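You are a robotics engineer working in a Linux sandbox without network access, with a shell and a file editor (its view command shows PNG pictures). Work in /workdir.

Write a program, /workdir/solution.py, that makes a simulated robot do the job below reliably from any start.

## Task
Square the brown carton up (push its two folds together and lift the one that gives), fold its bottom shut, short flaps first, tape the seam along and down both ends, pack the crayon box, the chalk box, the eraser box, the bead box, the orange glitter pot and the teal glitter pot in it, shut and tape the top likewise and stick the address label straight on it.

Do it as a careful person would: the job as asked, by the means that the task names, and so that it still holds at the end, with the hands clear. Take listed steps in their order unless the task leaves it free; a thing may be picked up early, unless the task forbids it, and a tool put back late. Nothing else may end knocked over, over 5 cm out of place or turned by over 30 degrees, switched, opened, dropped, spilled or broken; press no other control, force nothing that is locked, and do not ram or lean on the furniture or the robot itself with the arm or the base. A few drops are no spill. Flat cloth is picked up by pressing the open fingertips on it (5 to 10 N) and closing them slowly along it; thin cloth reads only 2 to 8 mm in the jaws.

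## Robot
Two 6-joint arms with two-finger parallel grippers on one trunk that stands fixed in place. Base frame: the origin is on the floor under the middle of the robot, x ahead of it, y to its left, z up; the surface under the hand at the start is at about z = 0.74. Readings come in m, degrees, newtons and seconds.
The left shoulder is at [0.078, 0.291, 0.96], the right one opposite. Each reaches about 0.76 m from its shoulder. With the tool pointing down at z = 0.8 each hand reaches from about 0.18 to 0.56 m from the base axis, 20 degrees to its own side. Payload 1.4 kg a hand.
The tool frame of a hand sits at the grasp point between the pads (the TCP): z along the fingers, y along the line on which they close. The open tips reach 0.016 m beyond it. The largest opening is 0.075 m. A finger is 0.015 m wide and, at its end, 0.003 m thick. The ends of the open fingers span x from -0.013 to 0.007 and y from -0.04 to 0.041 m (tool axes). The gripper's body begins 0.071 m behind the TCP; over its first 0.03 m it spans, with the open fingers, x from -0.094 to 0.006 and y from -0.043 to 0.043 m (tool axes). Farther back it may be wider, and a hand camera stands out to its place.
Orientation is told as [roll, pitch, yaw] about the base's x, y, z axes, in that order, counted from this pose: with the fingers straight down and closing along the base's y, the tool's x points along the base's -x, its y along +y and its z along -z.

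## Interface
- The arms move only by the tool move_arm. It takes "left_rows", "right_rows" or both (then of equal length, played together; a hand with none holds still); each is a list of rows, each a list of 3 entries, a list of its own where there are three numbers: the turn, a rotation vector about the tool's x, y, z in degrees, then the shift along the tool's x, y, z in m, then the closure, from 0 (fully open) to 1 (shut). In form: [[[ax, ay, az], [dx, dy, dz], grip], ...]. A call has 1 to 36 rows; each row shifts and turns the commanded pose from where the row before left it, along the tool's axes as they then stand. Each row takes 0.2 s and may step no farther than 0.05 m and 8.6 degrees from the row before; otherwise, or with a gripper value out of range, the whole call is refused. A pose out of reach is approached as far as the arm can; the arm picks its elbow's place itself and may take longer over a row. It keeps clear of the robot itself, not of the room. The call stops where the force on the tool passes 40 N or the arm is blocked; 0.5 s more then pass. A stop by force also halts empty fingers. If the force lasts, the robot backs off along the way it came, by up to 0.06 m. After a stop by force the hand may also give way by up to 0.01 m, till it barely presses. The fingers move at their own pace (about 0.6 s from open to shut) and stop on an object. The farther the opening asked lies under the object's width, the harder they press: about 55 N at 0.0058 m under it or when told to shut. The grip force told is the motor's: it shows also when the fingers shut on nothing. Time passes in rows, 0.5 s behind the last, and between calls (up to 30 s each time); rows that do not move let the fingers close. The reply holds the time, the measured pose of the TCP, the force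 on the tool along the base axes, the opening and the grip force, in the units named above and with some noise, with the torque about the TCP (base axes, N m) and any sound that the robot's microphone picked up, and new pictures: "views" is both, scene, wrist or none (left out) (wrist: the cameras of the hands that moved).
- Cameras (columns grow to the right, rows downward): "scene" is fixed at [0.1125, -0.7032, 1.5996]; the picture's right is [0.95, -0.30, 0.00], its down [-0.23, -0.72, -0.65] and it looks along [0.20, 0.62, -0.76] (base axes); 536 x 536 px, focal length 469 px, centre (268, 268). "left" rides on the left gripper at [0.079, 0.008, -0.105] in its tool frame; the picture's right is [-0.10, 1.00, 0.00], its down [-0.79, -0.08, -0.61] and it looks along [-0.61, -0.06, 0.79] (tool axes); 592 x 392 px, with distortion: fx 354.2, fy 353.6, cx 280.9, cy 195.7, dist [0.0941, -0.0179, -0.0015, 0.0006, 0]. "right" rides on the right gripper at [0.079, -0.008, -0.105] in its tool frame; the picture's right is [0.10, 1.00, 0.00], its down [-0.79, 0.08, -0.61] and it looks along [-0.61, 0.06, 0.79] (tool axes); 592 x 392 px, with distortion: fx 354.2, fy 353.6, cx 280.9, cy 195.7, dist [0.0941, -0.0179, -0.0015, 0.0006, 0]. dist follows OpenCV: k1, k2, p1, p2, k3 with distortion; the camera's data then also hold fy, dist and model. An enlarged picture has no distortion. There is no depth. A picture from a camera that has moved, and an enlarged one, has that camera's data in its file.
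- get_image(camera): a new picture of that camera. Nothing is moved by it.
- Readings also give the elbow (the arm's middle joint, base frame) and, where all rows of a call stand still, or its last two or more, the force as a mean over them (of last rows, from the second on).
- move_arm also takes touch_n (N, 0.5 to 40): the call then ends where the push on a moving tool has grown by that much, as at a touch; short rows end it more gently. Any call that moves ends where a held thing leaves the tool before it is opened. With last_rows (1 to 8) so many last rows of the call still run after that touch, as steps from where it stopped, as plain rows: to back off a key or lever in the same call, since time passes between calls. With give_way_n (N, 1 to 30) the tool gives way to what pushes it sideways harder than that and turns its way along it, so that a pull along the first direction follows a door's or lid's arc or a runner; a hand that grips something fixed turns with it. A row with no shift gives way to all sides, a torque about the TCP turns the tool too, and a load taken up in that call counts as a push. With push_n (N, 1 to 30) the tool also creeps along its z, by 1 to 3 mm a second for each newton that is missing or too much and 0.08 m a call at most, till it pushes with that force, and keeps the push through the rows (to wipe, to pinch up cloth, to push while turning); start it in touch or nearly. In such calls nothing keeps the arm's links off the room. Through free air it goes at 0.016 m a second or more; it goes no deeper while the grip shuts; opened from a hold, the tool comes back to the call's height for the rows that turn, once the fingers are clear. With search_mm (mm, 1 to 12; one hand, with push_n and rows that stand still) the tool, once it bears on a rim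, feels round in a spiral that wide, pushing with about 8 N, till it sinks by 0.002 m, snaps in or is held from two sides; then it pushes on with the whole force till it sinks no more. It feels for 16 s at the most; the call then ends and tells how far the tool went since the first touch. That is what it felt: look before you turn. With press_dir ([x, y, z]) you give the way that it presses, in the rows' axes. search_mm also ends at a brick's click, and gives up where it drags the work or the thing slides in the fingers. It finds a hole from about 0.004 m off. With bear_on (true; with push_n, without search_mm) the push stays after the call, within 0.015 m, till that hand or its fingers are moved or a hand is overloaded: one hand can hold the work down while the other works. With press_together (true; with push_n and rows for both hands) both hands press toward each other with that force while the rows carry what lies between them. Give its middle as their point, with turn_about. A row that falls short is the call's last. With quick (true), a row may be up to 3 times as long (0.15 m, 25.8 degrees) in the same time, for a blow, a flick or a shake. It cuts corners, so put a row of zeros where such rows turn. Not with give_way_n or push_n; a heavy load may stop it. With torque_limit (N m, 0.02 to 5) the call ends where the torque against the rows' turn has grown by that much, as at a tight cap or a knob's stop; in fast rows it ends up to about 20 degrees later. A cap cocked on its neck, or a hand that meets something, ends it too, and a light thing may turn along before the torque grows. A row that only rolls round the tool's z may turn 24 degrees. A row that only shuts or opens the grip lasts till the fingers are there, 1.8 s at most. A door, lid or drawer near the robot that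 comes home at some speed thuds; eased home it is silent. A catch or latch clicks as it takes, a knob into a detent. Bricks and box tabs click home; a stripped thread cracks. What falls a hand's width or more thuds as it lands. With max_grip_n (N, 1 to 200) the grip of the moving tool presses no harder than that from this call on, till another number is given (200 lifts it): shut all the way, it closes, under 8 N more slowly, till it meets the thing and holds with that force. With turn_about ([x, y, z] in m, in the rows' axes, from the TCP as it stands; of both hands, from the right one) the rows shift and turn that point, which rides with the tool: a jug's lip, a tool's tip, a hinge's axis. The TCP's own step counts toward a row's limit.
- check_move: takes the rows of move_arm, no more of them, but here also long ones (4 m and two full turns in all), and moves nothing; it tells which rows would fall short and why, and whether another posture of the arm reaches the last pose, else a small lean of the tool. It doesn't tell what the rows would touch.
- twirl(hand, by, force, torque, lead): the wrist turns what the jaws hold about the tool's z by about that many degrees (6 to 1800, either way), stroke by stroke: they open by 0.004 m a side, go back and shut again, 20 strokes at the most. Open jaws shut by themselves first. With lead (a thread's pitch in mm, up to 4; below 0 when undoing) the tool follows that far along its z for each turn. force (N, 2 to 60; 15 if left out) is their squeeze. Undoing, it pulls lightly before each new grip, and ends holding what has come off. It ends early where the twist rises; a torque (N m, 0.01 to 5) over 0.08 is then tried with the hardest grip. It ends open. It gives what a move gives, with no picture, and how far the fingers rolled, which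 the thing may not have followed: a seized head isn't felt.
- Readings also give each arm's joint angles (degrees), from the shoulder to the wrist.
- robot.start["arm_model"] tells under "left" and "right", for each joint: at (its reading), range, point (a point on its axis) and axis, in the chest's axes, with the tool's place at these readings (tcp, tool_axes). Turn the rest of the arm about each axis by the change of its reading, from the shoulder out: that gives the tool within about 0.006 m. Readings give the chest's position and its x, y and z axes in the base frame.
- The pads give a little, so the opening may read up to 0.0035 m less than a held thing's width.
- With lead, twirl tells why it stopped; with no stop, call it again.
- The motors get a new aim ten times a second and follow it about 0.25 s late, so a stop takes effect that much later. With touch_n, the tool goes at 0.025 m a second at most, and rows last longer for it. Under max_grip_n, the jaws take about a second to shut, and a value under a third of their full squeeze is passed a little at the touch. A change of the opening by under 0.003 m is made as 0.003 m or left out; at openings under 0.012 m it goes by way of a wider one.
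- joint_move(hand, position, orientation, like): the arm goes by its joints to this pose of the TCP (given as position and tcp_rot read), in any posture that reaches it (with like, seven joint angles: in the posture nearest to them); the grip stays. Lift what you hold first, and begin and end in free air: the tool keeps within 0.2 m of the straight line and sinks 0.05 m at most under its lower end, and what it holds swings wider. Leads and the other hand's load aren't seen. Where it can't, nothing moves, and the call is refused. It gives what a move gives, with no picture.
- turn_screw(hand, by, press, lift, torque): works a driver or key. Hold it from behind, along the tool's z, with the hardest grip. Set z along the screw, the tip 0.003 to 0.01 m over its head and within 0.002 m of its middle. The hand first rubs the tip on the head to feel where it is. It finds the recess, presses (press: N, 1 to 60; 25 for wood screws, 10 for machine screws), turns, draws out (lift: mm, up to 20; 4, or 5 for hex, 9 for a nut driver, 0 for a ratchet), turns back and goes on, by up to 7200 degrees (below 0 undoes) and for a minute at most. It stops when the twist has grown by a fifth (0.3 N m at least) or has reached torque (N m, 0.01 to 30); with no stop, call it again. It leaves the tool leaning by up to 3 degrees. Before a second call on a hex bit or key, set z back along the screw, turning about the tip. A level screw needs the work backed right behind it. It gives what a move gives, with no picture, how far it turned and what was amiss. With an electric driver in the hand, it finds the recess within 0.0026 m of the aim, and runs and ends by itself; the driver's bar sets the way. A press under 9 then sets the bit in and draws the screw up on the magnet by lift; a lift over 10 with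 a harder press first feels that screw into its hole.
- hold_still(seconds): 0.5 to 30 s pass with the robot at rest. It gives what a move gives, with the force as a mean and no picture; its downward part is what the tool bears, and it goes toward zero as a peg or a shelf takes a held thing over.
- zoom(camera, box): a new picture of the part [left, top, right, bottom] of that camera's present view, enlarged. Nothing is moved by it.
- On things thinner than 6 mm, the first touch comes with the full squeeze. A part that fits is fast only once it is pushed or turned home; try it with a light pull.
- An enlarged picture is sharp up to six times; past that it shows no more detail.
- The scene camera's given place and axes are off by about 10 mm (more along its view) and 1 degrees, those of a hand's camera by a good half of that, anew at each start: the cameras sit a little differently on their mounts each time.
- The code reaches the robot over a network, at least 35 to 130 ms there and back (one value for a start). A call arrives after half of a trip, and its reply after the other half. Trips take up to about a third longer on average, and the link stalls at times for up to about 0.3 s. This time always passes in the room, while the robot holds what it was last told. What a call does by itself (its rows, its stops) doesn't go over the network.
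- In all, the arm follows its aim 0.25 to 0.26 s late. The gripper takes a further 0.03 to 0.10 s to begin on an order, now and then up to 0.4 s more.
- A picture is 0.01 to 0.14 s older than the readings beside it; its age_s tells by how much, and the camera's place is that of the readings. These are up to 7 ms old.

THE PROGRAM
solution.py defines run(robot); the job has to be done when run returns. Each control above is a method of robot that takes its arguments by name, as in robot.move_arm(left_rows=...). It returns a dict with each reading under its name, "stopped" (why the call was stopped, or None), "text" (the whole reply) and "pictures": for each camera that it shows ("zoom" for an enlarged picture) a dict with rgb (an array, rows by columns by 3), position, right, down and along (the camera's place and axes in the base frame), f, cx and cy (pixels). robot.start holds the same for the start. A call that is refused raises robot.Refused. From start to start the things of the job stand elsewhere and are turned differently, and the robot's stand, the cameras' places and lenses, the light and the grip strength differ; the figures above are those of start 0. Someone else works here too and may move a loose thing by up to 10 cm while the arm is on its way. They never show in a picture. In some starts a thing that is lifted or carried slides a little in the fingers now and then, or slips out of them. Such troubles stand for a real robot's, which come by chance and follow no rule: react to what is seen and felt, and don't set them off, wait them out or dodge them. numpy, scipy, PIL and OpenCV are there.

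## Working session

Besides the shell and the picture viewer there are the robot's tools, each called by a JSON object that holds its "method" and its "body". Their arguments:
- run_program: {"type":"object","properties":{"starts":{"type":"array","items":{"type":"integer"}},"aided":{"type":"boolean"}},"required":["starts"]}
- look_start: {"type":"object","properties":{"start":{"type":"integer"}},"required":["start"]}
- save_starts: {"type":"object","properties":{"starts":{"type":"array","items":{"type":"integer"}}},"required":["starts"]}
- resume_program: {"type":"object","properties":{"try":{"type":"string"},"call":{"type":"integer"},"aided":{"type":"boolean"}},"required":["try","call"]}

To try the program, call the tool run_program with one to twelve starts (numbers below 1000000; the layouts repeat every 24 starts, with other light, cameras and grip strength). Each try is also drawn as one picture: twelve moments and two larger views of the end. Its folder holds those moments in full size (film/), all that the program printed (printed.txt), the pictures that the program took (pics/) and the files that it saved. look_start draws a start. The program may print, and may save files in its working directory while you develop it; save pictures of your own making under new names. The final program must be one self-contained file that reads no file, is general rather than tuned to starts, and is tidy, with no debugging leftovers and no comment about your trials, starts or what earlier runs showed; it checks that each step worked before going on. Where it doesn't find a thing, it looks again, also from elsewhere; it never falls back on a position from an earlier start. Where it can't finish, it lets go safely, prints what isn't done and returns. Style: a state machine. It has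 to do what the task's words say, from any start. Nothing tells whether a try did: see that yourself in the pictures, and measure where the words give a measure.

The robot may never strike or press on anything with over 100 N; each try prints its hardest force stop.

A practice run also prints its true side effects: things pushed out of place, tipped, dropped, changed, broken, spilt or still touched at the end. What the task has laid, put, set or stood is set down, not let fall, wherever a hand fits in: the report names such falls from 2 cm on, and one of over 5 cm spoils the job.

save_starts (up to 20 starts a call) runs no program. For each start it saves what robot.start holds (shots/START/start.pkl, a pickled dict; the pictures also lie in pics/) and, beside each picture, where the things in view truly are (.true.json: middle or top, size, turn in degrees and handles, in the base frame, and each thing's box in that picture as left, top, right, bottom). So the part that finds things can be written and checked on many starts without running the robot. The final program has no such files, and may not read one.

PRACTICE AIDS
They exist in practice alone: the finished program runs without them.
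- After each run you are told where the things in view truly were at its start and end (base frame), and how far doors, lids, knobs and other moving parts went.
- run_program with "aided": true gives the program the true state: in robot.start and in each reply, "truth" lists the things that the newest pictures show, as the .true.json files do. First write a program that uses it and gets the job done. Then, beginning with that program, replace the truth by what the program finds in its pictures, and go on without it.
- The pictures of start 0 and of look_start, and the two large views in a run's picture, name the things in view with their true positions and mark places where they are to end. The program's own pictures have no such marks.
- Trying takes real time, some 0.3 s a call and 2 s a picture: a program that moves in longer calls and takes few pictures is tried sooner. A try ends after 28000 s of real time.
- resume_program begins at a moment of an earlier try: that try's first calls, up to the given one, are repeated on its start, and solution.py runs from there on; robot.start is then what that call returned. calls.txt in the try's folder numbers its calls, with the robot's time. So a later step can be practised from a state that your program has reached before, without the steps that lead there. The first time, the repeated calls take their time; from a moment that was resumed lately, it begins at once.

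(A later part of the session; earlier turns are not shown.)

{"method": "run_program", "body": {"starts": [216,219,221,222,224,225,226,228,229,232,235,237], "aided": true}}

```text
start 216: the program ran to its end; ended at 1906 s after 1013 calls; force stops 2, the hardest at 40 N; side effects: none; picture: runs/148_start216/film.png
truly, at the start (base frame, m): crayon box middle [0.272, 0.198, 0.75], turned -115.0 degrees; brown carton inside top [0.337, -0.084, 0.818], turned 14.0 degrees; chalk box middle [0.277, 0.436, 0.752], turned -82.0 degrees; eraser box middle [0.384, 0.414, 0.754], turned -60.0 degrees; bead box middle [0.553, 0.399, 0.755], turned 106.0 degrees; orange glitter pot middle [0.448, 0.275, 0.761], turned -117.0 degrees; teal glitter pot middle [0.443, 0.186, 0.761], turned -160.0 degrees; address label middle [0.406, -0.489, 0.815], turned -103.0 degrees; brown carton left bottom flap middle [0.318, -0.13, 0.748], turned to 0.0 degrees (shut 90.0, open 0.0); brown carton left wall middle [0.298, -0.053, 0.748], turned to 2.0 degrees (shut 90.0, open 0.0); brown carton front bottom flap middle [0.348, -0.127, 0.742], turned to 0.0 degrees (shut 90.0, open 0.0); brown carton left top flap middle [0.279, 0.024, 0.748], turned to 0.0 degrees (shut 90.0, open 0.0); brown carton front top flap middle [0.307, 0.036, 0.742], turned to 0.0 degrees (shut 90.0, open 0.0); red tape gun middle [0.344, -0.275, 0.769], turned 9.0 degrees; brown carton back bottom flap middle [0.494, -0.09, 0.751], turned to 0.0 degrees (shut 90.0, open 0.0); brown carton back wall middle [0.473, -0.009, 0.751], turned to 178.0 degrees (shut 90.0, open 0.0)
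truly, at the end (base frame, m): brown carton middle [0.412, -0.055, 0.787], turned 143.0 degrees; address label middle [0.417, -0.015, 0.835], turned 40.0 degrees; label feeder middle [0.431, -0.5, 0.777], turned -102.0 degrees
truly, parts that move: brown carton left bottom flap turns from 90 (shut) to 0 (open) degrees: 0 at the start, -0.1 to 90 on the way, 89.7 at the end; brown carton left wall turns from 90 (shut) to 0 (open) degrees: 2 at the start, 2 to 94.6 on the way, 88.2 at the end; brown carton front bottom flap turns from 90 (shut) to 0 (open) degrees: 0 at the start, -5.2 to 90.3 on the way, 90 at the end; brown carton left top flap turns from 90 (shut) to 0 (open) degrees: 0 at the start, -3.9 to 105.8 on the way, 89.9 at the end; brown carton front top flap turns from 90 (shut) to 0 (open) degrees: 0 at the start, -3.8 to 90.3 on the way, 90.2 at the end; brown carton back bottom flap turns from 90 (shut) to 0 (open) degrees: 0 at the start, -10.1 to 90.3 on the way, 90 at the end; brown carton back wall turns from 90 (shut) to 0 (open) degrees: 178 at the start, 85.4 to 178 on the way, 91.8 at the end; brown carton back top flap turns from 90 (shut) to 0 (open) degrees: 0 at the start, -0.4 to 90.3 on the way, 90.2 at the end
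square: stopped in row 20 (left hand): the force on the tool passed its limit at 40 N (the readings are from
label: stopped in row 4 (left hand): the force on the tool passed its limit at 40 N (the readings are from 
state None todo 1

start 219: the program ran to its end; ended at 1812 s after 1009 calls; force stops 0; side effects: none; picture: runs/148_start219/film.png
truly, at the start (base frame, m): brown carton middle [0.416, 0.185, 0.742], turned -70.0 degrees; crayon box middle [0.687, 0.099, 0.75], turned -153.0 degrees; brown carton inside top [0.379, 0.172, 0.818], turned -70.0 degrees; chalk box middle [0.492, 0.379, 0.752], turned 105.0 degrees; eraser box middle [0.6, 0.267, 0.754], turned -89.0 degrees; bead box middle [0.58, 0.488, 0.755], turned -28.0 degrees; orange glitter pot middle [0.698, 0.299, 0.761], turned 99.0 degrees; teal glitter pot middle [0.648, 0.37, 0.761], turned 71.0 degrees; address label middle [0.546, -0.38, 0.815], turned -65.0 degrees; brown carton back bottom flap middle [0.389, 0.016, 0.751], turned to 0.0 degrees (shut 90.0, open 0.0); brown carton right bottom flap middle [0.403, -0.011, 0.744], turned to -0.0 degrees (shut 90.0, open 0.0); brown carton left bottom flap middle [0.331, 0.186, 0.748], turned to 0.0 degrees (shut 90.0, open 0.0); brown carton left wall middle [0.406, 0.214, 0.748], turned to 2.0 degrees (shut 90.0, open 0.0); brown carton front bottom flap middle [0.337, 0.156, 0.742], turned to 0.0 degrees (shut 90.0, open 0.0); brown carton back wall middle [0.468, 0.045, 0.751], turned to 178.0 degrees (shut 90.0, open 0.0); brown carton left top flap middle [0.481, 0.241, 0.748], turned to 0.0 degrees (shut 90.0, open 0.0)
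truly, at the end (base frame, m): brown carton middle [0.449, -0.031, 0.787], turned 152.0 degrees; address label middle [0.469, 0.014, 0.835], turned 63.0 degrees
truly, parts that move: brown carton back bottom flap turns from 90 (shut) to 0 (open) degrees: 0 at the start, -9 to 90.3 on the way, 90 at the end; brown carton right bottom flap turns from 90 (shut) to 0 (open) degrees: -0 at the start, -1.9 to 120.6 on the way, 89.7 at the end; brown carton left bottom flap turns from 90 (shut) to 0 (open) degrees: 0 at the start, 0 to 111.7 on the way, 89.7 at the end; brown carton left wall turns from 90 (shut) to 0 (open) degrees: 2 at the start, 2 to 128.9 on the way, 87.4 at the end; brown carton front bottom flap turns from 90 (shut) to 0 (open) degrees: 0 at the start, -0.3 to 90.3 on the way, 90 at the end; brown carton back wall turns from 90 (shut) to 0 (open) degrees: 178 at the start, 51.1 to 178 on the way, 92.6 at the end; brown carton left top flap turns from 90 (shut) to 0 (open) degrees: 0 at the start, -3.9 to 110 on the way, 89.9 at the end; brown carton front top flap turns from 90 (shut) to 0 (open) degrees: 0 at the start, 0 to 90.3 on the way, 90.1 at the end
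tape: the carton has given way to the gun
pack: the crayon box is not held
state None todo 0

start 221: the program ran to its end; ended at 1434 s after 712 calls; force stops 0; side effects: none; picture: runs/148_start221/film.png
truly, at the start (base frame, m): brown carton middle [0.463, 0.15, 0.742], turned -110.0 degrees; crayon box middle [0.489, 0.375, 0.75], turned 166.0 degrees; brown carton inside top [0.425, 0.164, 0.818], turned -110.0 degrees; chalk box middle [0.501, 0.574, 0.752], turned 168.0 degrees; eraser box middle [0.637, 0.462, 0.754], turned 22.0 degrees; bead box middle [0.387, 0.498, 0.755], turned 129.0 degrees; orange glitter pot middle [0.613, 0.331, 0.761], turned 131.0 degrees; teal glitter pot middle [0.723, 0.272, 0.761], turned 57.0 degrees; address label middle [0.466, -0.358, 0.815], turned -74.0 degrees; brown carton right bottom flap middle [0.326, 0.008, 0.744], turned to -0.0 degrees (shut 90.0, open 0.0); brown carton back bottom flap middle [0.333, 0.038, 0.751], turned to 0.0 degrees (shut 90.0, open 0.0); brown carton back wall middle [0.412, 0.009, 0.751], turned to 178.0 degrees (shut 90.0, open 0.0); brown carton back top flap middle [0.491, -0.019, 0.751], turned to 0.0 degrees (shut 90.0, open 0.0); brown carton front bottom flap middle [0.384, 0.179, 0.742], turned to 0.0 degrees (shut 90.0, open 0.0); brown carton left bottom flap middle [0.398, 0.206, 0.748], turned to 0.0 degrees (shut 90.0, open 0.0); brown carton left wall middle [0.473, 0.179, 0.748], turned to 2.0 degrees (shut 90.0, open 0.0)
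truly, at the end (base frame, m): brown carton middle [0.42, -0.115, 0.787], turned 141.0 degrees; crayon box middle [0.485, -0.103, 0.757], turned 139.0 degrees; brown carton inside top [0.468, -0.055, 0.748], turned 141.0 degrees; chalk box middle [0.526, -0.06, 0.759], turned 141.0 degrees; eraser box middle [0.641, 0.461, 0.754], turned 18.0 degrees; bead box middle [0.387, 0.498, 0.755], turned 129.0 degrees; orange glitter pot middle [0.613, 0.331, 0.761], turned 131.0 degrees; teal glitter pot middle [0.723, 0.272, 0.761], turned 57.0 degrees; address label middle [0.466, -0.358, 0.815], turned -74.0 degrees; red tape gun middle [0.353, -0.535, 0.769], turned 40.0 degrees
truly, parts that move: brown carton right bottom flap turns from 90 (shut) to 0 (open) degrees: -0 at the start, -1.5 to 116.9 on the way, 89.9 at the end; brown carton back bottom flap turns from 90 (shut) to 0 (open) degrees: 0 at the start, -5.6 to 90.3 on the way, 90.1 at the end; brown carton back wall turns from 90 (shut) to 0 (open) degrees: 178 at the start, 51.1 to 178 on the way, 91.6 at the end; brown carton back top flap turns from 90 (shut) to 0 (open) degrees: 0 at the start, -1.1 to 1.9 on the way, 0.8 at the end; brown carton front bottom flap turns from 90 (shut) to 0 (open) degrees: 0 at the start, -1.1 to 90.3 on the way, 90.1 at the end; brown carton left bottom flap turns from 90 (shut) to 0 (open) degrees: 0 at the start, 0 to 103.8 on the way, 89.8 at the end; brown carton left wall turns from 90 (shut) to 0 (open) degrees: 2 at the start, 2 to 128.9 on the way, 88.4 at the end; brown carton left top flap turns from 90 (shut) to 0 (open) degrees: 0 at the start, -2.6 to 0.6 on the way, -1 at the end
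fold: the left flap has slipped from under the finger
fold: the last flap does not go down
fold: the last flap does not go down
tape: the carton has given way to the gun
pack: the eraser box is not held
state centre todo 7

start 222: the program ran to its end; ended at 1993 s after 1064 calls; force stops 3, the hardest at 47 N; side effects: none; picture: runs/148_start222/film.png
truly, at the start (base frame, m): brown carton middle [0.4, 0.12, 0.742], turned -90.0 degrees; crayon box middle [0.315, 0.31, 0.75], turned -4.0 degrees; brown carton inside top [0.36, 0.12, 0.818], turned -90.0 degrees; chalk box middle [0.52, 0.449, 0.752], turned -116.0 degrees; eraser box middle [0.616, 0.301, 0.754], turned 153.0 degrees; bead box middle [0.433, 0.464, 0.755], turned 103.0 degrees; orange glitter pot middle [0.578, 0.014, 0.761], turned -41.0 degrees; teal glitter pot middle [0.522, 0.315, 0.761], turned 156.0 degrees; address label middle [0.375, -0.375, 0.815], turned -90.0 degrees; brown carton back bottom flap middle [0.316, -0.03, 0.751], turned to 0.0 degrees (shut 90.0, open 0.0); brown carton left bottom flap middle [0.32, 0.15, 0.748], turned to 0.0 degrees (shut 90.0, open 0.0); brown carton front bottom flap middle [0.316, 0.12, 0.742], turned to 0.0 degrees (shut 90.0, open 0.0); brown carton back wall middle [0.4, -0.03, 0.751], turned to 178.0 degrees (shut 90.0, open 0.0); brown carton left wall middle [0.4, 0.15, 0.748], turned to 2.0 degrees (shut 90.0, open 0.0); brown carton left top flap middle [0.48, 0.15, 0.748], turned to 0.0 degrees (shut 90.0, open 0.0); brown carton back top flap middle [0.484, -0.03, 0.751], turned to 0.0 degrees (shut 90.0, open 0.0)
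truly, at the end (base frame, m): brown carton middle [0.485, -0.048, 0.787], turned 159.0 degrees; address label middle [0.496, -0.002, 0.835], turned -109.0 degrees; label feeder middle [0.401, -0.375, 0.777], turned -90.0 degrees
truly, parts that move: brown carton back bottom flap turns from 90 (shut) to 0 (open) degrees: 0 at the start, -4.8 to 90.3 on the way, 90 at the end; brown carton left bottom flap turns from 90 (shut) to 0 (open) degrees: 0 at the start, -0.2 to 107.3 on the way, 89.7 at the end; brown carton front bottom flap turns from 90 (shut) to 0 (open) degrees: 0 at the start, -1.5 to 90.3 on the way, 90 at the end; brown carton back wall turns from 90 (shut) to 0 (open) degrees: 178 at the start, 50.1 to 178 on the way, 91.6 at the end; brown carton left wall turns from 90 (shut) to 0 (open) degrees: 2 at the start, 2 to 129.9 on the way, 88.4 at the end; brown carton left top flap turns from 90 (shut) to 0 (open) degrees: 0 at the start, -3.4 to 112.1 on the way, 89.9 at the end; brown carton back top flap turns from 90 (shut) to 0 (open) degrees: 0 at the start, -0.4 to 90.3 on the way, 90.2 at the end; brown carton front top flap turns from 90 (shut) to 0 (open) degrees: 0 at the start, -0.1 to 90.3 on the way, 90.2 at the end
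pack: the bead box has slipped
return_gun: stopped in row 20 (right hand): the held thing left the tool; the commanded pose is now the measured
return_gun: stopped in row 2 (right hand): the force on the tool passed its limit at 47 N (the readings are from
return_gun: stopped in row 2 (right hand): the force on the tool passed its limit at 41 N (the readings are from
return_gun: stopped in row 2 (right hand): the force on the tool passed its limit at 46 N (the readings are from
state return_gun todo 1

start 224: the program ran to its end; ended at 1777 s after 973 calls; force stops 0; side effects: none; picture: runs/148_start224/film.png
truly, at the start (base frame, m): brown carton middle [0.513, 0.125, 0.742], turned -102.0 degrees; crayon box middle [0.407, 0.329, 0.75], turned -93.0 degrees; brown carton inside top [0.475, 0.133, 0.818], turned -102.0 degrees; chalk box middle [0.358, 0.453, 0.752], turned 54.0 degrees; eraser box middle [0.524, 0.337, 0.754], turned -59.0 degrees; bead box middle [0.617, 0.458, 0.755], turned -94.0 degrees; orange glitter pot middle [0.727, 0.28, 0.761], turned 168.0 degrees; teal glitter pot middle [0.449, 0.427, 0.761], turned -35.0 degrees; address label middle [0.516, -0.416, 0.815], turned -100.0 degrees; brown carton back bottom flap middle [0.4, -0.005, 0.751], turned to 0.0 degrees (shut 90.0, open 0.0); brown carton right bottom flap middle [0.398, -0.035, 0.744], turned to -0.0 degrees (shut 90.0, open 0.0); brown carton back wall middle [0.482, -0.022, 0.751], turned to 178.0 degrees (shut 90.0, open 0.0); brown carton front bottom flap middle [0.431, 0.142, 0.742], turned to 0.0 degrees (shut 90.0, open 0.0); brown carton left bottom flap middle [0.441, 0.171, 0.748], turned to 0.0 degrees (shut 90.0, open 0.0);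 brown carton back top flap middle [0.564, -0.04, 0.751], turned to 0.0 degrees (shut 90.0, open 0.0); brown carton left wall middle [0.52, 0.154, 0.748], turned to 2.0 degrees (shut 90.0, open 0.0)
truly, at the end (base frame, m): brown carton middle [0.406, -0.121, 0.787], turned 146.0 degrees; address label middle [0.43, -0.079, 0.835], turned -124.0 degrees
truly, parts that move: brown carton back bottom flap turns from 90 (shut) to 0 (open) degrees: 0 at the start, -6.8 to 90.3 on the way, 90 at the end; brown carton right bottom flap turns from 90 (shut) to 0 (open) degrees: -0 at the start, -1.3 to 114.2 on the way, 89.7 at the end; brown carton back wall turns from 90 (shut) to 0 (open) degrees: 178 at the start, 51 to 178 on the way, 92.4 at the end; brown carton front bottom flap turns from 90 (shut) to 0 (open) degrees: 0 at the start, -1.2 to 90.3 on the way, 90 at the end; brown carton left bottom flap turns from 90 (shut) to 0 (open) degrees: 0 at the start, -0.3 to 105.4 on the way, 89.7 at the end; brown carton back top flap turns from 90 (shut) to 0 (open) degrees: 0 at the start, -1.3 to 90.3 on the way, 90.2 at the end; brown carton left wall turns from 90 (shut) to 0 (open) degrees: 2 at the start, 2 to 129 on the way, 87.6 at the end; brown carton left top flap turns from 90 (shut) to 0 (open) degrees: 0 at the start, -4.4 to 101.1 on the way, 89.9 at the end
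fold: the left flap has slipped from under the finger
state None todo 0

start 225: the program ran to its end; ended at 1813 s after 989 calls; force stops 1, the hardest at 47 N; side effects: none; picture: runs/148_start225/film.png
truly, at the start (base frame, m): brown carton middle [0.471, 0.166, 0.742], turned -114.0 degrees; crayon box middle [0.312, 0.285, 0.75], turned -48.0 degrees; brown carton inside top [0.435, 0.182, 0.818], turned -114.0 degrees; chalk box middle [0.359, 0.392, 0.752], turned 163.0 degrees; eraser box middle [0.479, 0.35, 0.754], turned -1.0 degrees; bead box middle [0.451, 0.453, 0.755], turned 99.0 degrees; orange glitter pot middle [0.652, 0.13, 0.761], turned -167.0 degrees; teal glitter pot middle [0.654, 0.313, 0.761], turned -139.0 degrees; address label middle [0.345, -0.392, 0.815], turned -108.0 degrees; brown carton back bottom flap middle [0.335, 0.062, 0.751], turned to 0.0 degrees (shut 90.0, open 0.0); brown carton right bottom flap middle [0.326, 0.033, 0.744], turned to -0.0 degrees (shut 90.0, open 0.0); brown carton back wall middle [0.411, 0.029, 0.751], turned to 178.0 degrees (shut 90.0, open 0.0); brown carton back top flap middle [0.488, -0.005, 0.751], turned to 0.0 degrees (shut 90.0, open 0.0); brown carton left bottom flap middle [0.41, 0.226, 0.748], turned to 0.0 degrees (shut 90.0, open 0.0); brown carton front bottom flap middle [0.395, 0.2, 0.742], turned to 0.0 degrees (shut 90.0, open 0.0); brown carton left wall middle [0.483, 0.194, 0.748], turned to 2.0 degrees (shut 90.0, open 0.0)
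truly, at the end (base frame, m): brown carton middle [0.446, 0.014, 0.787], turned 139.0 degrees; brown carton inside top [0.496, 0.072, 0.748], turned 139.0 degrees; address label middle [0.48, 0.055, 0.835], turned 48.0 degrees; label feeder middle [0.37, -0.4, 0.777], turned -108.0 degrees
truly, parts that move: brown carton back bottom flap turns from 90 (shut) to 0 (open) degrees: 0 at the start, -6.2 to 90.3 on the way, 90 at the end; brown carton right bottom flap turns from 90 (shut) to 0 (open) degrees: -0 at the start, -0.1 to 114 on the way, 89.7 at the end; brown carton back wall turns from 90 (shut) to 0 (open) degrees: 178 at the start, 51.2 to 178 on the way, 92.5 at the end; brown carton back top flap turns from 90 (shut) to 0 (open) degrees: 0 at the start, -0.4 to 90.3 on the way, 90.2 at the end; brown carton left bottom flap turns from 90 (shut) to 0 (open) degrees: 0 at the start, 0 to 103.3 on the way, 89.7 at the end; brown carton front bottom flap turns from 90 (shut) to 0 (open) degrees: 0 at the start, -0.7 to 90.3 on the way, 90 at the end; brown carton left wall turns from 90 (shut) to 0 (open) degrees: 2 at the start, 2 to 128.8 on the way, 87.5 at the end; brown carton left top flap turns from 90 (shut) to 0 (open) degrees: 0 at the start, -3.9 to 112.8 on the way, 89.8 at the end
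make_room: stopped in row 2 (left hand): the force on the tool passed its limit at 47 N (the readings are from 
state None todo 0

start 226: the program ran to its end; ended at 1753 s after 970 calls; force stops 0; side effects: none; picture: runs/148_start226/film.png
truly, at the start (base frame, m): brown carton middle [0.479, -0.036, 0.742], turned -124.0 degrees; crayon box middle [0.583, 0.32, 0.75], turned 55.0 degrees; brown carton inside top [0.446, -0.015, 0.818], turned -124.0 degrees; chalk box middle [0.424, 0.419, 0.752], turned -169.0 degrees; eraser box middle [0.308, 0.052, 0.754], turned 178.0 degrees; bead box middle [0.37, 0.155, 0.755], turned 73.0 degrees; orange glitter pot middle [0.582, 0.17, 0.761], turned 123.0 degrees; teal glitter pot middle [0.346, 0.318, 0.761], turned 37.0 degrees; address label middle [0.411, -0.507, 0.815], turned -78.0 degrees; brown carton back bottom flap middle [0.326, -0.115, 0.751], turned to 0.0 degrees (shut 90.0, open 0.0); brown carton front bottom flap middle [0.409, 0.01, 0.742], turned to 0.0 degrees (shut 90.0, open 0.0); brown carton back wall middle [0.396, -0.161, 0.751], turned to 178.0 degrees (shut 90.0, open 0.0); brown carton left bottom flap middle [0.429, 0.033, 0.748], turned to 0.0 degrees (shut 90.0, open 0.0); brown carton left wall middle [0.495, -0.011, 0.748], turned to 2.0 degrees (shut 90.0, open 0.0); brown carton back top flap middle [0.466, -0.208, 0.751], turned to 0.0 degrees (shut 90.0, open 0.0); brown carton front top flap middle [0.549, -0.083, 0.742], turned to 0.0 degrees (shut 90.0, open 0.0)
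truly, at the end (base frame, m): brown carton middle [0.423, -0.095, 0.787], turned 138.0 degrees; address label middle [0.455, -0.06, 0.835], turned -132.0 degrees; label feeder middle [0.436, -0.501, 0.777], turned -78.0 degrees
truly, parts that move: brown carton back bottom flap turns from 90 (shut) to 0 (open) degrees: 0 at the start, -5.4 to 90.3 on the way, 90 at the end; brown carton front bottom flap turns from 90 (shut) to 0 (open) degrees: 0 at the start, -0.6 to 90.3 on the way, 90 at the end; brown carton back wall turns from 90 (shut) to 0 (open) degrees: 178 at the start, 50.8 to 178 on the way, 91.4 at the end; brown carton left bottom flap turns from 90 (shut) to 0 (open) degrees: 0 at the start, 0 to 107.9 on the way, 89.7 at the end; brown carton left wall turns from 90 (shut) to 0 (open) degrees: 2 at the start, 2 to 129.2 on the way, 88.6 at the end; brown carton back top flap turns from 90 (shut) to 0 (open) degrees: 0 at the start, -0.5 to 90.3 on the way, 90.2 at the end; brown carton front top flap turns from 90 (shut) to 0 (open) degrees: 0 at the start, -1 to 90.3 on the way, 90.2 at the end; brown carton left top flap turns from 90 (shut) to 0 (open) degrees: 0 at the start, -4.2 to 107.9 on the way, 89.9 at the end
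pack: the crayon box is not held
tape: right hand out of reach, approached as far as the arm can: row 7 (row 7: the arm would meet the othe
state None todo 0

start 228: the program ran to its end; ended at 360 s after 231 calls; force stops 0; side effects: none; picture: runs/148_start228/film.png
truly, at the start (base frame, m): brown carton middle [0.397, 0.204, 0.742], turned -90.0 degrees; crayon box middle [0.587, 0.189, 0.75], turned 38.0 degrees; brown carton inside top [0.357, 0.204, 0.818], turned -90.0 degrees; chalk box middle [0.353, 0.5, 0.752], turned 122.0 degrees; eraser box middle [0.683, 0.383, 0.754], turned 34.0 degrees; bead box middle [0.46, 0.548, 0.755], turned -141.0 degrees; orange glitter pot middle [0.454, 0.361, 0.761], turned 73.0 degrees; teal glitter pot middle [0.462, 0.461, 0.761], turned 142.0 degrees; address label middle [0.425, -0.325, 0.815], turned -90.0 degrees; brown carton back bottom flap middle [0.314, 0.054, 0.751], turned to 0.0 degrees (shut 90.0, open 0.0); brown carton back wall middle [0.398, 0.054, 0.751], turned to 178.0 degrees (shut 90.0, open 0.0); brown carton left bottom flap middle [0.317, 0.234, 0.748], turned to 0.0 degrees (shut 90.0, open 0.0); brown carton front bottom flap middle [0.313, 0.204, 0.742], turned to 0.0 degrees (shut 90.0, open 0.0); brown carton back top flap middle [0.482, 0.055, 0.751], turned to 0.0 degrees (shut 90.0, open 0.0); brown carton left wall middle [0.397, 0.234, 0.748], turned to 2.0 degrees (shut 90.0, open 0.0); brown carton left top flap middle [0.476, 0.235, 0.748], turned to 0.0 degrees (shut 90.0, open 0.0)
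truly, at the end (base frame, m): brown carton middle [0.397, 0.204, 0.742], turned -90.0 degrees; crayon box middle [0.587, 0.189, 0.75], turned 38.0 degrees; brown carton inside top [0.357, 0.204, 0.818], turned -90.0 degrees; chalk box middle [0.353, 0.5, 0.752], turned 122.0 degrees; eraser box middle [0.683, 0.383, 0.754], turned 34.0 degrees; bead box middle [0.46, 0.548, 0.755], turned -141.0 degrees; orange glitter pot middle [0.454, 0.361, 0.761], turned 73.0 degrees; teal glitter pot middle [0.462, 0.461, 0.761], turned 142.0 degrees; address label middle [0.425, -0.325, 0.815], turned -90.0 degrees; brown carton left bottom flap middle [0.317, 0.234, 0.748], turned to 0.0 degrees (shut 90.0, open 0.0); brown carton left wall middle [0.397, 0.234, 0.748], turned to 2.0 degrees (shut 90.0, open 0.0); brown carton front bottom flap middle [0.313, 0.204, 0.742], turned to 0.0 degrees (shut 90.0, open 0.0)
truly, parts that move: brown carton back bottom flap turns from 90 (shut) to 0 (open) degrees: 0 at the start, 0 to 0 on the way, 0 at the end; brown carton back wall turns from 90 (shut) to 0 (open) degrees: 178 at the start, 178 to 178 on the way, 178 at the end; brown carton left bottom flap turns from 90 (shut) to 0 (open) degrees: 0 at the start, 0 to 0 on the way, 0 at the end; brown carton front bottom flap turns from 90 (shut) to 0 (open) degrees: 0 at the start, 0 to 0 on the way, 0 at the end; brown carton back top flap turns from 90 (shut) to 0 (open) degrees: 0 at the start, 0 to 0 on the way, 0 at the end; brown carton left wall turns from 90 (shut) to 0 (open) degrees: 2 at the start, 2 to 2 on the way, 2 at the end; brown carton left top flap turns from 90 (shut) to 0 (open) degrees: 0 at the start, 0 to 0 on the way, 0 at the end; brown carton front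 top flap turns from 90 (shut) to 0 (open) degrees: 0 at the start, 0 to 0 on the way, 0 at the end
shift_gun: stopped in row 12 (right hand): the held thing left the tool; the commanded pose is now the measured
shift_gun: the tape gun could not be taken
shift_gun: the tape gun could not be taken
shift_gun: the tape gun could not be taken
shift_gun: the tape gun could not be taken
state shift_gun todo 11

start 229: the program ran to its end; ended at 1738 s after 967 calls; force stops 0; side effects: none; picture: runs/148_start229/film.png
truly, at the start (base frame, m): brown carton middle [0.331, 0.075, 0.742], turned -94.0 degrees; crayon box middle [0.349, 0.303, 0.75], turned 105.0 degrees; brown carton inside top [0.291, 0.078, 0.818], turned -94.0 degrees; chalk box middle [0.313, 0.417, 0.752], turned -86.0 degrees; eraser box middle [0.564, 0.011, 0.754], turned -62.0 degrees; bead box middle [0.547, 0.367, 0.755], turned 167.0 degrees; orange glitter pot middle [0.501, 0.132, 0.761], turned 25.0 degrees; teal glitter pot middle [0.561, 0.277, 0.761], turned 93.0 degrees; address label middle [0.401, -0.456, 0.815], turned -65.0 degrees; brown carton back bottom flap middle [0.236, -0.068, 0.751], turned to 0.0 degrees (shut 90.0, open 0.0); brown carton back wall middle [0.319, -0.074, 0.751], turned to 178.0 degrees (shut 90.0, open 0.0); brown carton front bottom flap middle [0.247, 0.082, 0.742], turned to 0.0 degrees (shut 90.0, open 0.0); brown carton left bottom flap middle [0.253, 0.111, 0.748], turned to 0.0 degrees (shut 90.0, open 0.0); brown carton left wall middle [0.333, 0.105, 0.748], turned to 2.0 degrees (shut 90.0, open 0.0); brown carton back top flap middle [0.403, -0.081, 0.751], turned to 0.0 degrees (shut 90.0, open 0.0); brown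 carton front top flap middle [0.414, 0.069, 0.742], turned to 0.0 degrees (shut 90.0, open 0.0)
truly, at the end (base frame, m): brown carton middle [0.441, -0.118, 0.787], turned 144.0 degrees; address label middle [0.468, -0.076, 0.835], turned -124.0 degrees; label feeder middle [0.425, -0.445, 0.777], turned -65.0 degrees
truly, parts that move: brown carton back bottom flap turns from 90 (shut) to 0 (open) degrees: 0 at the start, -5 to 90.3 on the way, 90 at the end; brown carton back wall turns from 90 (shut) to 0 (open) degrees: 178 at the start, 52.5 to 178 on the way, 92.6 at the end; brown carton front bottom flap turns from 90 (shut) to 0 (open) degrees: 0 at the start, -1.1 to 90.3 on the way, 90 at the end; brown carton left bottom flap turns from 90 (shut) to 0 (open) degrees: 0 at the start, 0 to 104.8 on the way, 89.7 at the end; brown carton left wall turns from 90 (shut) to 0 (open) degrees: 2 at the start, 2 to 127.5 on the way, 87.4 at the end; brown carton back top flap turns from 90 (shut) to 0 (open) degrees: 0 at the start, -0.2 to 90.3 on the way, 90.1 at the end; brown carton front top flap turns from 90 (shut) to 0 (open) degrees: 0 at the start, 0 to 90.3 on the way, 90.1 at the end; brown carton left top flap turns from 90 (shut) to 0 (open) degrees: 0 at the start, -4.4 to 108.4 on the way, 89.8 at the end
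state None todo 0

start 232: the program ran to its end; ended at 1897 s after 1060 calls; force stops 0; side effects: none; picture: runs/148_start232/film.png
truly, at the start (base frame, m): brown carton middle [0.345, 0.017, 0.742], turned -96.0 degrees; crayon box middle [0.506, 0.321, 0.75], turned 95.0 degrees; brown carton inside top [0.305, 0.022, 0.818], turned -96.0 degrees; chalk box middle [0.357, 0.242, 0.752], turned 77.0 degrees; eraser box middle [0.561, 0.165, 0.754], turned -72.0 degrees; bead box middle [0.257, 0.306, 0.755], turned -120.0 degrees; orange glitter pot middle [0.463, 0.174, 0.761], turned -20.0 degrees; teal glitter pot middle [0.28, 0.187, 0.761], turned 75.0 degrees; address label middle [0.312, -0.519, 0.815], turned -82.0 degrees; brown carton back wall middle [0.328, -0.132, 0.751], turned to 178.0 degrees (shut 90.0, open 0.0); brown carton back bottom flap middle [0.245, -0.122, 0.751], turned to 0.0 degrees (shut 90.0, open 0.0); brown carton back top flap middle [0.412, -0.141, 0.751], turned to 0.0 degrees (shut 90.0, open 0.0); brown carton left wall middle [0.348, 0.047, 0.748], turned to 2.0 degrees (shut 90.0, open 0.0); brown carton front bottom flap middle [0.261, 0.027, 0.742], turned to 0.0 degrees (shut 90.0, open 0.0); brown carton front top flap middle [0.428, 0.008, 0.742], turned to 0.0 degrees (shut 90.0, open 0.0); brown carton left bottom flap middle [0.268, 0.056, 0.748], turned to 0.0 degrees (shut 90.0, open 0.0)
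truly, at the end (base frame, m): brown carton middle [0.394, -0.106, 0.787], turned 141.0 degrees; address label middle [0.42, -0.068, 0.835], turned -128.0 degrees; label feeder middle [0.338, -0.515, 0.777], turned -82.0 degrees
truly, parts that move: brown carton back wall turns from 90 (shut) to 0 (open) degrees: 178 at the start, 52.8 to 178 on the way, 92.6 at the end; brown carton back bottom flap turns from 90 (shut) to 0 (open) degrees: 0 at the start, -5.8 to 90.3 on the way, 90 at the end; brown carton back top flap turns from 90 (shut) to 0 (open) degrees: 0 at the start, -1.3 to 90.3 on the way, 90.2 at the end; brown carton left wall turns from 90 (shut) to 0 (open) degrees: 2 at the start, 2 to 127.2 on the way, 87.4 at the end; brown carton front bottom flap turns from 90 (shut) to 0 (open) degrees: 0 at the start, -1.1 to 90.3 on the way, 90 at the end; brown carton front top flap turns from 90 (shut) to 0 (open) degrees: 0 at the start, 0 to 90.3 on the way, 90.1 at the end; brown carton left bottom flap turns from 90 (shut) to 0 (open) degrees: 0 at the start, -0.1 to 106.1 on the way, 89.7 at the end; brown carton left top flap turns from 90 (shut) to 0 (open) degrees: 0 at the start, -3.4 to 100.3 on the way, 89.8 at the end
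fold: the left flap has slipped from under the finger
state None todo 0

start 235: the program ran to its end; ended at 1937 s after 1064 calls; force stops 1, the hardest at 41 N; side effects: none; picture: runs/148_start235/film.png
truly, at the start (base frame, m): brown carton middle [0.299, 0.06, 0.742], turned -102.0 degrees; crayon box middle [0.571, 0.185, 0.75], turned -163.0 degrees; brown carton inside top [0.26, 0.068, 0.818], turned -102.0 degrees; chalk box middle [0.303, 0.452, 0.752], turned 83.0 degrees; eraser box middle [0.232, 0.358, 0.754], turned -86.0 degrees; bead box middle [0.559, 0.298, 0.755], turned -127.0 degrees; orange glitter pot middle [0.32, 0.214, 0.761], turned -156.0 degrees; teal glitter pot middle [0.424, 0.188, 0.761], turned -176.0 degrees; address label middle [0.435, -0.432, 0.815], turned -104.0 degrees; brown carton back wall middle [0.269, -0.087, 0.751], turned to 178.0 degrees (shut 90.0, open 0.0); brown carton back bottom flap middle [0.187, -0.07, 0.751], turned to 0.0 degrees (shut 90.0, open 0.0); brown carton back top flap middle [0.351, -0.104, 0.751], turned to 0.0 degrees (shut 90.0, open 0.0); brown carton left wall middle [0.305, 0.09, 0.748], turned to 2.0 degrees (shut 90.0, open 0.0); brown carton front bottom flap middle [0.217, 0.077, 0.742], turned to 0.0 degrees (shut 90.0, open 0.0); brown carton front top flap middle [0.381, 0.043, 0.742], turned to 0.0 degrees (shut 90.0, open 0.0); brown carton left bottom flap middle [0.227, 0.106, 0.748], turned to 0.0 degrees (shut 90.0, open 0.0)
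truly, at the end (base frame, m): brown carton middle [0.497, 0.002, 0.787], turned 156.0 degrees; brown carton inside top [0.528, 0.073, 0.748], turned 156.0 degrees; address label middle [0.509, 0.052, 0.835], turned -112.0 degrees; label feeder middle [0.46, -0.438, 0.777], turned -104.0 degrees
truly, parts that move: brown carton back wall turns from 90 (shut) to 0 (open) degrees: 178 at the start, 51.1 to 178 on the way, 92.6 at the end; brown carton back bottom flap turns from 90 (shut) to 0 (open) degrees: 0 at the start, -4.8 to 90.3 on the way, 90 at the end; brown carton back top flap turns from 90 (shut) to 0 (open) degrees: 0 at the start, -1.7 to 90.3 on the way, 90.2 at the end; brown carton left wall turns from 90 (shut) to 0 (open) degrees: 2 at the start, 2 to 128.9 on the way, 87.4 at the end; brown carton front bottom flap turns from 90 (shut) to 0 (open) degrees: 0 at the start, -1.5 to 90.3 on the way, 90 at the end; brown carton front top flap turns from 90 (shut) to 0 (open) degrees: 0 at the start, 0 to 90.3 on the way, 90.2 at the end; brown carton left bottom flap turns from 90 (shut) to 0 (open) degrees: 0 at the start, 0 to 103.5 on the way, 89.7 at the end; brown carton left top flap turns from 90 (shut) to 0 (open) degrees: 0 at the start, -3.9 to 107.4 on the way, 89.9 at the end
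fold: the left flap has slipped from under the finger
tape: the carton has given way to the gun
pack: stopped in row 2 (left hand): the force on the tool passed its limit at 41 N (the readings are from 
state None todo 0

start 237: the program ran to its end; ended at 1841 s after 995 calls; force stops 0; side effects: none; picture: runs/148_start237/film.png
truly, at the start (base frame, m): brown carton middle [0.468, 0.076, 0.742], turned -69.0 degrees; crayon box middle [0.48, 0.329, 0.75], turned -127.0 degrees; brown carton inside top [0.431, 0.062, 0.818], turned -69.0 degrees; chalk box middle [0.35, 0.299, 0.752], turned 71.0 degrees; eraser box middle [0.38, 0.424, 0.754], turned -1.0 degrees; bead box middle [0.481, 0.427, 0.755], turned -170.0 degrees; orange glitter pot middle [0.632, 0.346, 0.761], turned 46.0 degrees; teal glitter pot middle [0.661, 0.439, 0.761], turned -41.0 degrees; address label middle [0.44, -0.421, 0.815], turned -94.0 degrees; brown carton left bottom flap middle [0.382, 0.075, 0.748], turned to 0.0 degrees (shut 90.0, open 0.0); brown carton front bottom flap middle [0.39, 0.046, 0.742], turned to 0.0 degrees (shut 90.0, open 0.0); brown carton back bottom flap middle [0.443, -0.094, 0.751], turned to 0.0 degrees (shut 90.0, open 0.0); brown carton left wall middle [0.457, 0.104, 0.748], turned to 2.0 degrees (shut 90.0, open 0.0); brown carton back wall middle [0.522, -0.064, 0.751], turned to 178.0 degrees (shut 90.0, open 0.0); brown carton left top flap middle [0.532, 0.133, 0.748], turned to 0.0 degrees (shut 90.0, open 0.0); brown carton front top flap middle [0.546, 0.106, 0.742], turned to 0.0 degrees (shut 90.0, open 0.0)
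truly, at the end (base frame, m): brown carton middle [0.491, -0.047, 0.787], turned 161.0 degrees; address label middle [0.501, 0.0, 0.835], turned -107.0 degrees; label feeder middle [0.466, -0.423, 0.777], turned -94.0 degrees
truly, parts that move: brown carton left bottom flap turns from 90 (shut) to 0 (open) degrees: 0 at the start, 0 to 95.1 on the way, 89.7 at the end; brown carton front bottom flap turns from 90 (shut) to 0 (open) degrees: 0 at the start, -1.5 to 90.3 on the way, 90 at the end; brown carton back bottom flap turns from 90 (shut) to 0 (open) degrees: 0 at the start, -8.3 to 90.3 on the way, 90 at the end; brown carton left wall turns from 90 (shut) to 0 (open) degrees: 2 at the start, 2 to 128.3 on the way, 87.4 at the end; brown carton back wall turns from 90 (shut) to 0 (open) degrees: 178 at the start, 51.7 to 178 on the way, 92.6 at the end; brown carton left top flap turns from 90 (shut) to 0 (open) degrees: 0 at the start, -4.2 to 109.9 on the way, 89.9 at the end; brown carton front top flap turns from 90 (shut) to 0 (open) degrees: 0 at the start, 0 to 90.3 on the way, 90.2 at the end; brown carton back top flap turns from 90 (shut) to 0 (open) degrees: 0 at the start, 0 to 90.3 on the way, 90.2 at the end
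state None todo 0
```

```bash
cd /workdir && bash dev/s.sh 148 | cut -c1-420
```

```text
--- 148_start216: find_carton#0 calibrate#14 survey#84 shift_gun#89 make_room#109 make_room#135 make_room#160 make_room#183 place_flat#184 place_flat#209 square#210 stand_up#231 true_up#241 crease#258 crease#271 centre#272 centre#285 fold#285 tape#355 check_tape#426 turn#436 turn#460 turn#494 turn#516 centre#525 pack#525 centre#562 pack#562 centre#598 pack#598 centre#634 pack#634 centre#671 pack#671 centre#711 pack#7
TROUBLE square stopped in row 20 (left hand): the force on the tool passed its limit at 40 N  @square:3050>open:1440>move:723>play:674
  tape seen [1. 1. 1.]
  tape seen [1. 1. 1.]
TROUBLE label stopped in row 4 (left hand): the force on the tool passed its limit at 40 N   @label:3215>slide_carton:3159>slide:1352>move:723>play:674
end #1013 t1906 wall 2641 ['stick the label on']
  #222 t347 move_arm !! stopped in row 20 (left hand): the force on the tool passed its limit at 40 N (the readings are from after
  #911 t1680 move_arm !! stopped in row 4 (left hand): the force on the tool passed its limit at 40 N (the readings are from after
--- 148_start219: find_carton#0 calibrate#15 survey#85 shift_gun#90 make_room#109 make_room#136 place_flat#137 square#138 stand_up#154 true_up#166 crease#184 crease#198 centre#199 fold#199 tape#264 review#333 check_tape#342 turn#352 turn#388 turn#409 centre#418 pack#418 centre#443 pack#443 centre#484 pack#484 centre#521 pack#521 centre#557 pack#557 centre#595 pack#595 pack#620 centre#660 pack#660 pack#686 centre#727 
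TROUBLE tape the carton has given way to the gun @tape:3118>finish:1928>roll:1876
  tape seen [1. 1. 1.]
TROUBLE pack the crayon box is not held @pack:3183>take:3006
  tape seen [1. 1. 1.]
end #1009 t1812 wall 2525 []
  #436 t828 move_arm !! stopped in row 3 (left hand): the held thing left the tool; the commanded pose is now the measured one sto
--- 148_start221: find_carton#0 calibrate#15 survey#85 shift_gun#90 make_room#109 make_room#135 place_flat#136 place_flat#153 square#154 stand_up#170 true_up#182 crease#200 crease#213 centre#214 fold#214 review#280 centre#289 fold#289 review#348 centre#357 fold#357 review#410 centre#419 fold#419 tape#465 review#531 check_tape#540 turn#550 turn#587 turn#608 centre#617 pack#617 centre#651 pack#651 centre#686 pack#686 c
TROUBLE fold the left flap has slipped from under the finger @fold:3092>right_flap:1756
TROUBLE fold the last flap does not go down @fold:3092>right_flap:1759>hold_shut:1665
TROUBLE fold the last flap does not go down @fold:3092>right_flap:1759>hold_shut:1665
TROUBLE tape the carton has given way to the gun @tape:3118>finish:1928>roll:1876
  tape seen [1.   0.67 1.  ]
TROUBLE pack the eraser box is not held @pack:3183>take:3006
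end #712 t1434 wall 1947 ['pack the eraser box', 'pack the bead box', 'pack the orange glitter pot', 'pack the teal glitter pot', 'fold the top shut and tape it', 'stick the label on', 'put the tape g
  #704 t1426 move_arm !! stopped in row 5 (left hand): the held thing left the tool; the commanded pose is now the measured one st
  #705 t1426 move_arm !! stopped in row 1 (left hand): the held thing left the tool; the commanded pose is now the measured one st
--- 148_start222: find_carton#0 calibrate#14 survey#84 shift_gun#89 make_room#109 make_room#137 make_room#165 make_room#192 place_flat#193 place_flat#206 place_flat#219 place_flat#232 square#233 stand_up#249 true_up#260 crease#279 crease#294 centre#295 fold#295 tape#364 check_tape#430 turn#440 turn#476 turn#497 centre#506 pack#506 centre#543 pack#543 centre#581 pack#581 centre#618 pack#618 centre#653 pack#653 centre#
  tape seen [1.   0.67 1.  ]
TROUBLE pack the bead box has slipped @pack:3188>put_in:2160
  tape seen [1. 1. 1.]
TROUBLE return_gun stopped in row 20 (right hand): the held thing left the tool; the commanded pose is now the measured @return_gun:3268>lay_gun:2971>lay_gun:1842>travel:939>follow:956>play:674
TROUBLE return_gun stopped in row 2 (right hand): the force on the tool passed its limit at 47 N  @return_gun:3267>fetch_gun:2965>take_gun:1825>move:723>play:674
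TROUBLE return_gun stopped in row 2 (right hand): the force on the tool passed its limit at 41 N  @return_gun:3267>fetch_gun:2965>take_gun:1825>move:723>play:674
TROUBLE return_gun stopped in row 2 (right hand): the force on the tool passed its limit at 46 N  @return_gun:3267>fetch_gun:2965>take_gun:1825>move:723>play:674
end #1064 t1993 wall 2657 ['put the tape gun back']
  #637 t1204 move_arm !! stopped in row 11 (left hand): the held thing left the tool; the commanded pose is now the measured one s
  #1016 t1930 move_arm !! stopped in row 20 (right hand): the held thing left the tool; the commanded pose is now the measured one
  #1032 t1948 move_arm !! stopped in row 2 (right hand): the force on the tool passed its limit at 47 N (the readings are from aft
  #1045 t1967 move_arm !! stopped in row 2 (right hand): the force on the tool passed its limit at 41 N (the readings are from aft
  #1058 t1986 move_arm !! stopped in row 2 (right hand): the force on the tool passed its limit at 46 N (the readings are from aft
--- 148_start224: find_carton#0 calibrate#15 survey#90 shift_gun#95 make_room#116 make_room#141 place_flat#142 square#143 stand_up#159 true_up#172 crease#191 true_up#192 crease#208 crease#222 centre#223 fold#223 review#285 centre#294 centre#306 fold#306 tape#342 check_tape#410 turn#420 turn#457 turn#478 centre#487 pack#487 centre#524 pack#524 centre#557 pack#557 centre#594 pack#594 centre#631 pack#631 pack#656 centre
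TROUBLE fold the left flap has slipped from under the finger @fold:3092>right_flap:1756
  tape seen [1.   1.   0.93]
  tape seen [1. 1. 1.]
end #973 t1777 wall 2506 []
  #804 t1460 move_arm !!  left hand out of reach, approached as far as the arm can: row 3 (row 3: the arm would meet the other arm
--- 148_start225: find_carton#0 calibrate#15 survey#85 shift_gun#90 make_room#111 make_room#129 make_room#132 make_room#158 make_room#182 place_flat#183 place_flat#202 square#203 stand_up#219 true_up#230 crease#249 crease#264 centre#265 fold#265 tape#332 check_tape#404 turn#414 turn#449 turn#469 centre#478 pack#478 centre#514 pack#514 centre#550 pack#550 centre#587 pack#587 centre#623 pack#623 pack#648 centre#683 pac
TROUBLE make_room stopped in row 2 (left hand): the force on the tool passed its limit at 47 N   @make_room:3022>take:3005>pick:2060>settle:740>play:674
  tape seen [1. 1. 1.]
  tape seen [1. 1. 1.]
end #989 t1812 wall 2506 []
  #123 t188 move_arm !! stopped in row 2 (left hand): the force on the tool passed its limit at 47 N (the readings are from after 
--- 148_start226: find_carton#0 calibrate#14 survey#84 shift_gun#89 make_room#109 make_room#132 make_room#158 make_room#185 place_flat#186 place_flat#205 square#206 stand_up#222 true_up#235 crease#251 crease#264 centre#265 fold#265 tape#332 check_tape#397 turn#407 turn#443 turn#465 centre#474 pack#474 centre#497 pack#497 centre#537 pack#537 centre#571 pack#571 centre#607 pack#607 centre#642 pack#642 centre#680 pack#6
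  tape seen [1. 1. 1.]
TROUBLE pack the crayon box is not held @pack:3183>take:3006
TROUBLE tape right hand out of reach, approached as far as the arm can: row 7 (row 7: the arm would meet the othe @tape:3118>finish:1931>move:723>play:674
  tape seen [1. 1. 1.]
end #970 t1753 wall 2443 []
  #854 t1493 move_arm !!  right hand out of reach, approached as far as the arm can: row 7 (row 7: the arm would meet the other ar
--- 148_start228: find_carton#0 calibrate#15 survey#85 shift_gun#90 shift_gun#106 shift_gun#140 shift_gun#169 shift_gun#200 shift_gun#231 
TROUBLE shift_gun stopped in row 12 (right hand): the held thing left the tool; the commanded pose is now the measured @shift_gun:2985>lay_gun:2971>lay_gun:1842>travel:939>follow:956>play:674
TROUBLE shift_gun the tape gun could not be taken @shift_gun:2979>fetch_gun:2968
TROUBLE shift_gun the tape gun could not be taken @shift_gun:2979>fetch_gun:2968
TROUBLE shift_gun the tape gun could not be taken @shift_gun:2979>fetch_gun:2968
TROUBLE shift_gun the tape gun could not be taken @shift_gun:2979>fetch_gun:2968
end #231 t360 wall 438 ['square the carton up', 'fold the bottom shut and tape it', 'pack the crayon box', 'pack the chalk box', 'pack the eraser box', 'pack the bead box', 'pack the orange glitter po
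  #101 t160 move_arm !! stopped in row 12 (right hand): the held thing left the tool; the commanded pose is now the measured one s
--- 148_start229: find_carton#0 calibrate#15 survey#85 shift_gun#90 make_room#111 make_room#136 make_room#163 make_room#187 make_room#213 place_flat#214 place_flat#230 place_flat#243 square#244 stand_up#259 true_up#270 crease#289 crease#304 centre#305 fold#305 tape#372 check_tape#436 turn#446 turn#482 turn#503 centre#512 pack#512 centre#549 pack#549 centre#585 pack#585 centre#621 pack#621 centre#657 pack#657 centre#6
  tape seen [1. 1. 1.]
  tape seen [1. 1. 1.]
end #967 t1738 wall 2475 []
--- 148_start232: find_carton#0 calibrate#14 survey#84 shift_gun#89 make_room#108 make_room#130 make_room#153 make_room#178 make_room#205 make_room#231 place_flat#232 place_flat#251 square#252 stand_up#267 true_up#280 crease#298 crease#313 centre#314 fold#314 review#379 centre#388 centre#401 centre#413 centre#425 fold#425 tape#461 check_tape#531 turn#541 turn#575 turn#596 centre#605 pack#605 centre#639 pack#639 centr
TROUBLE fold the left flap has slipped from under the finger @fold:3092>right_flap:1756
  tape seen [1. 1. 1.]
  tape seen [1. 1. 1.]
end #1060 t1897 wall 2609 []
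  #887 t1574 move_arm !!  left hand out of reach, approached as far as the arm can: row 2 (row 2: the arm would meet the other arm
--- 148_start235: find_carton#0 calibrate#15 survey#85 shift_gun#90 make_room#110 make_room#135 make_room#161 make_room#170 make_room#178 make_room#206 place_flat#207 place_flat#230 square#231 stand_up#247 true_up#260 crease#276 crease#289 centre#290 fold#290 review#354 centre#363 centre#375 fold#375 tape#408 review#476 check_tape#485 turn#495 turn#532 turn#552 centre#561 pack#561 centre#597 pack#597 centre#612 pack#
TROUBLE fold the left flap has slipped from under the finger @fold:3092>right_flap:1756
TROUBLE tape the carton has given way to the gun @tape:3118>finish:1930>roll:1876
  tape seen [1. 1. 1.]
TROUBLE pack stopped in row 2 (left hand): the force on the tool passed its limit at 41 N   @pack:3183>take:3005>pick:2057>move:723>play:674
  tape seen [1. 1. 1.]
end #1064 t1937 wall 2682 []
  #606 t1125 move_arm !! stopped in row 2 (left hand): the force on the tool passed its limit at 41 N (the readings are from after
--- 148_start237: find_carton#0 calibrate#14 survey#84 shift_gun#89 make_room#111 make_room#136 make_room#161 place_flat#162 place_flat#176 square#177 stand_up#193 true_up#205 crease#222 crease#237 centre#238 fold#238 tape#307 check_tape#376 turn#386 turn#413 turn#439 turn#473 turn#494 centre#503 pack#503 centre#541 pack#541 centre#574 pack#574 centre#608 pack#608 centre#642 pack#642 centre#680 pack#680 pack#708 cent
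  tape seen [1. 1. 1.]
  tape seen [1. 1. 1.]
end #995 t1841 wall 2552 []
```

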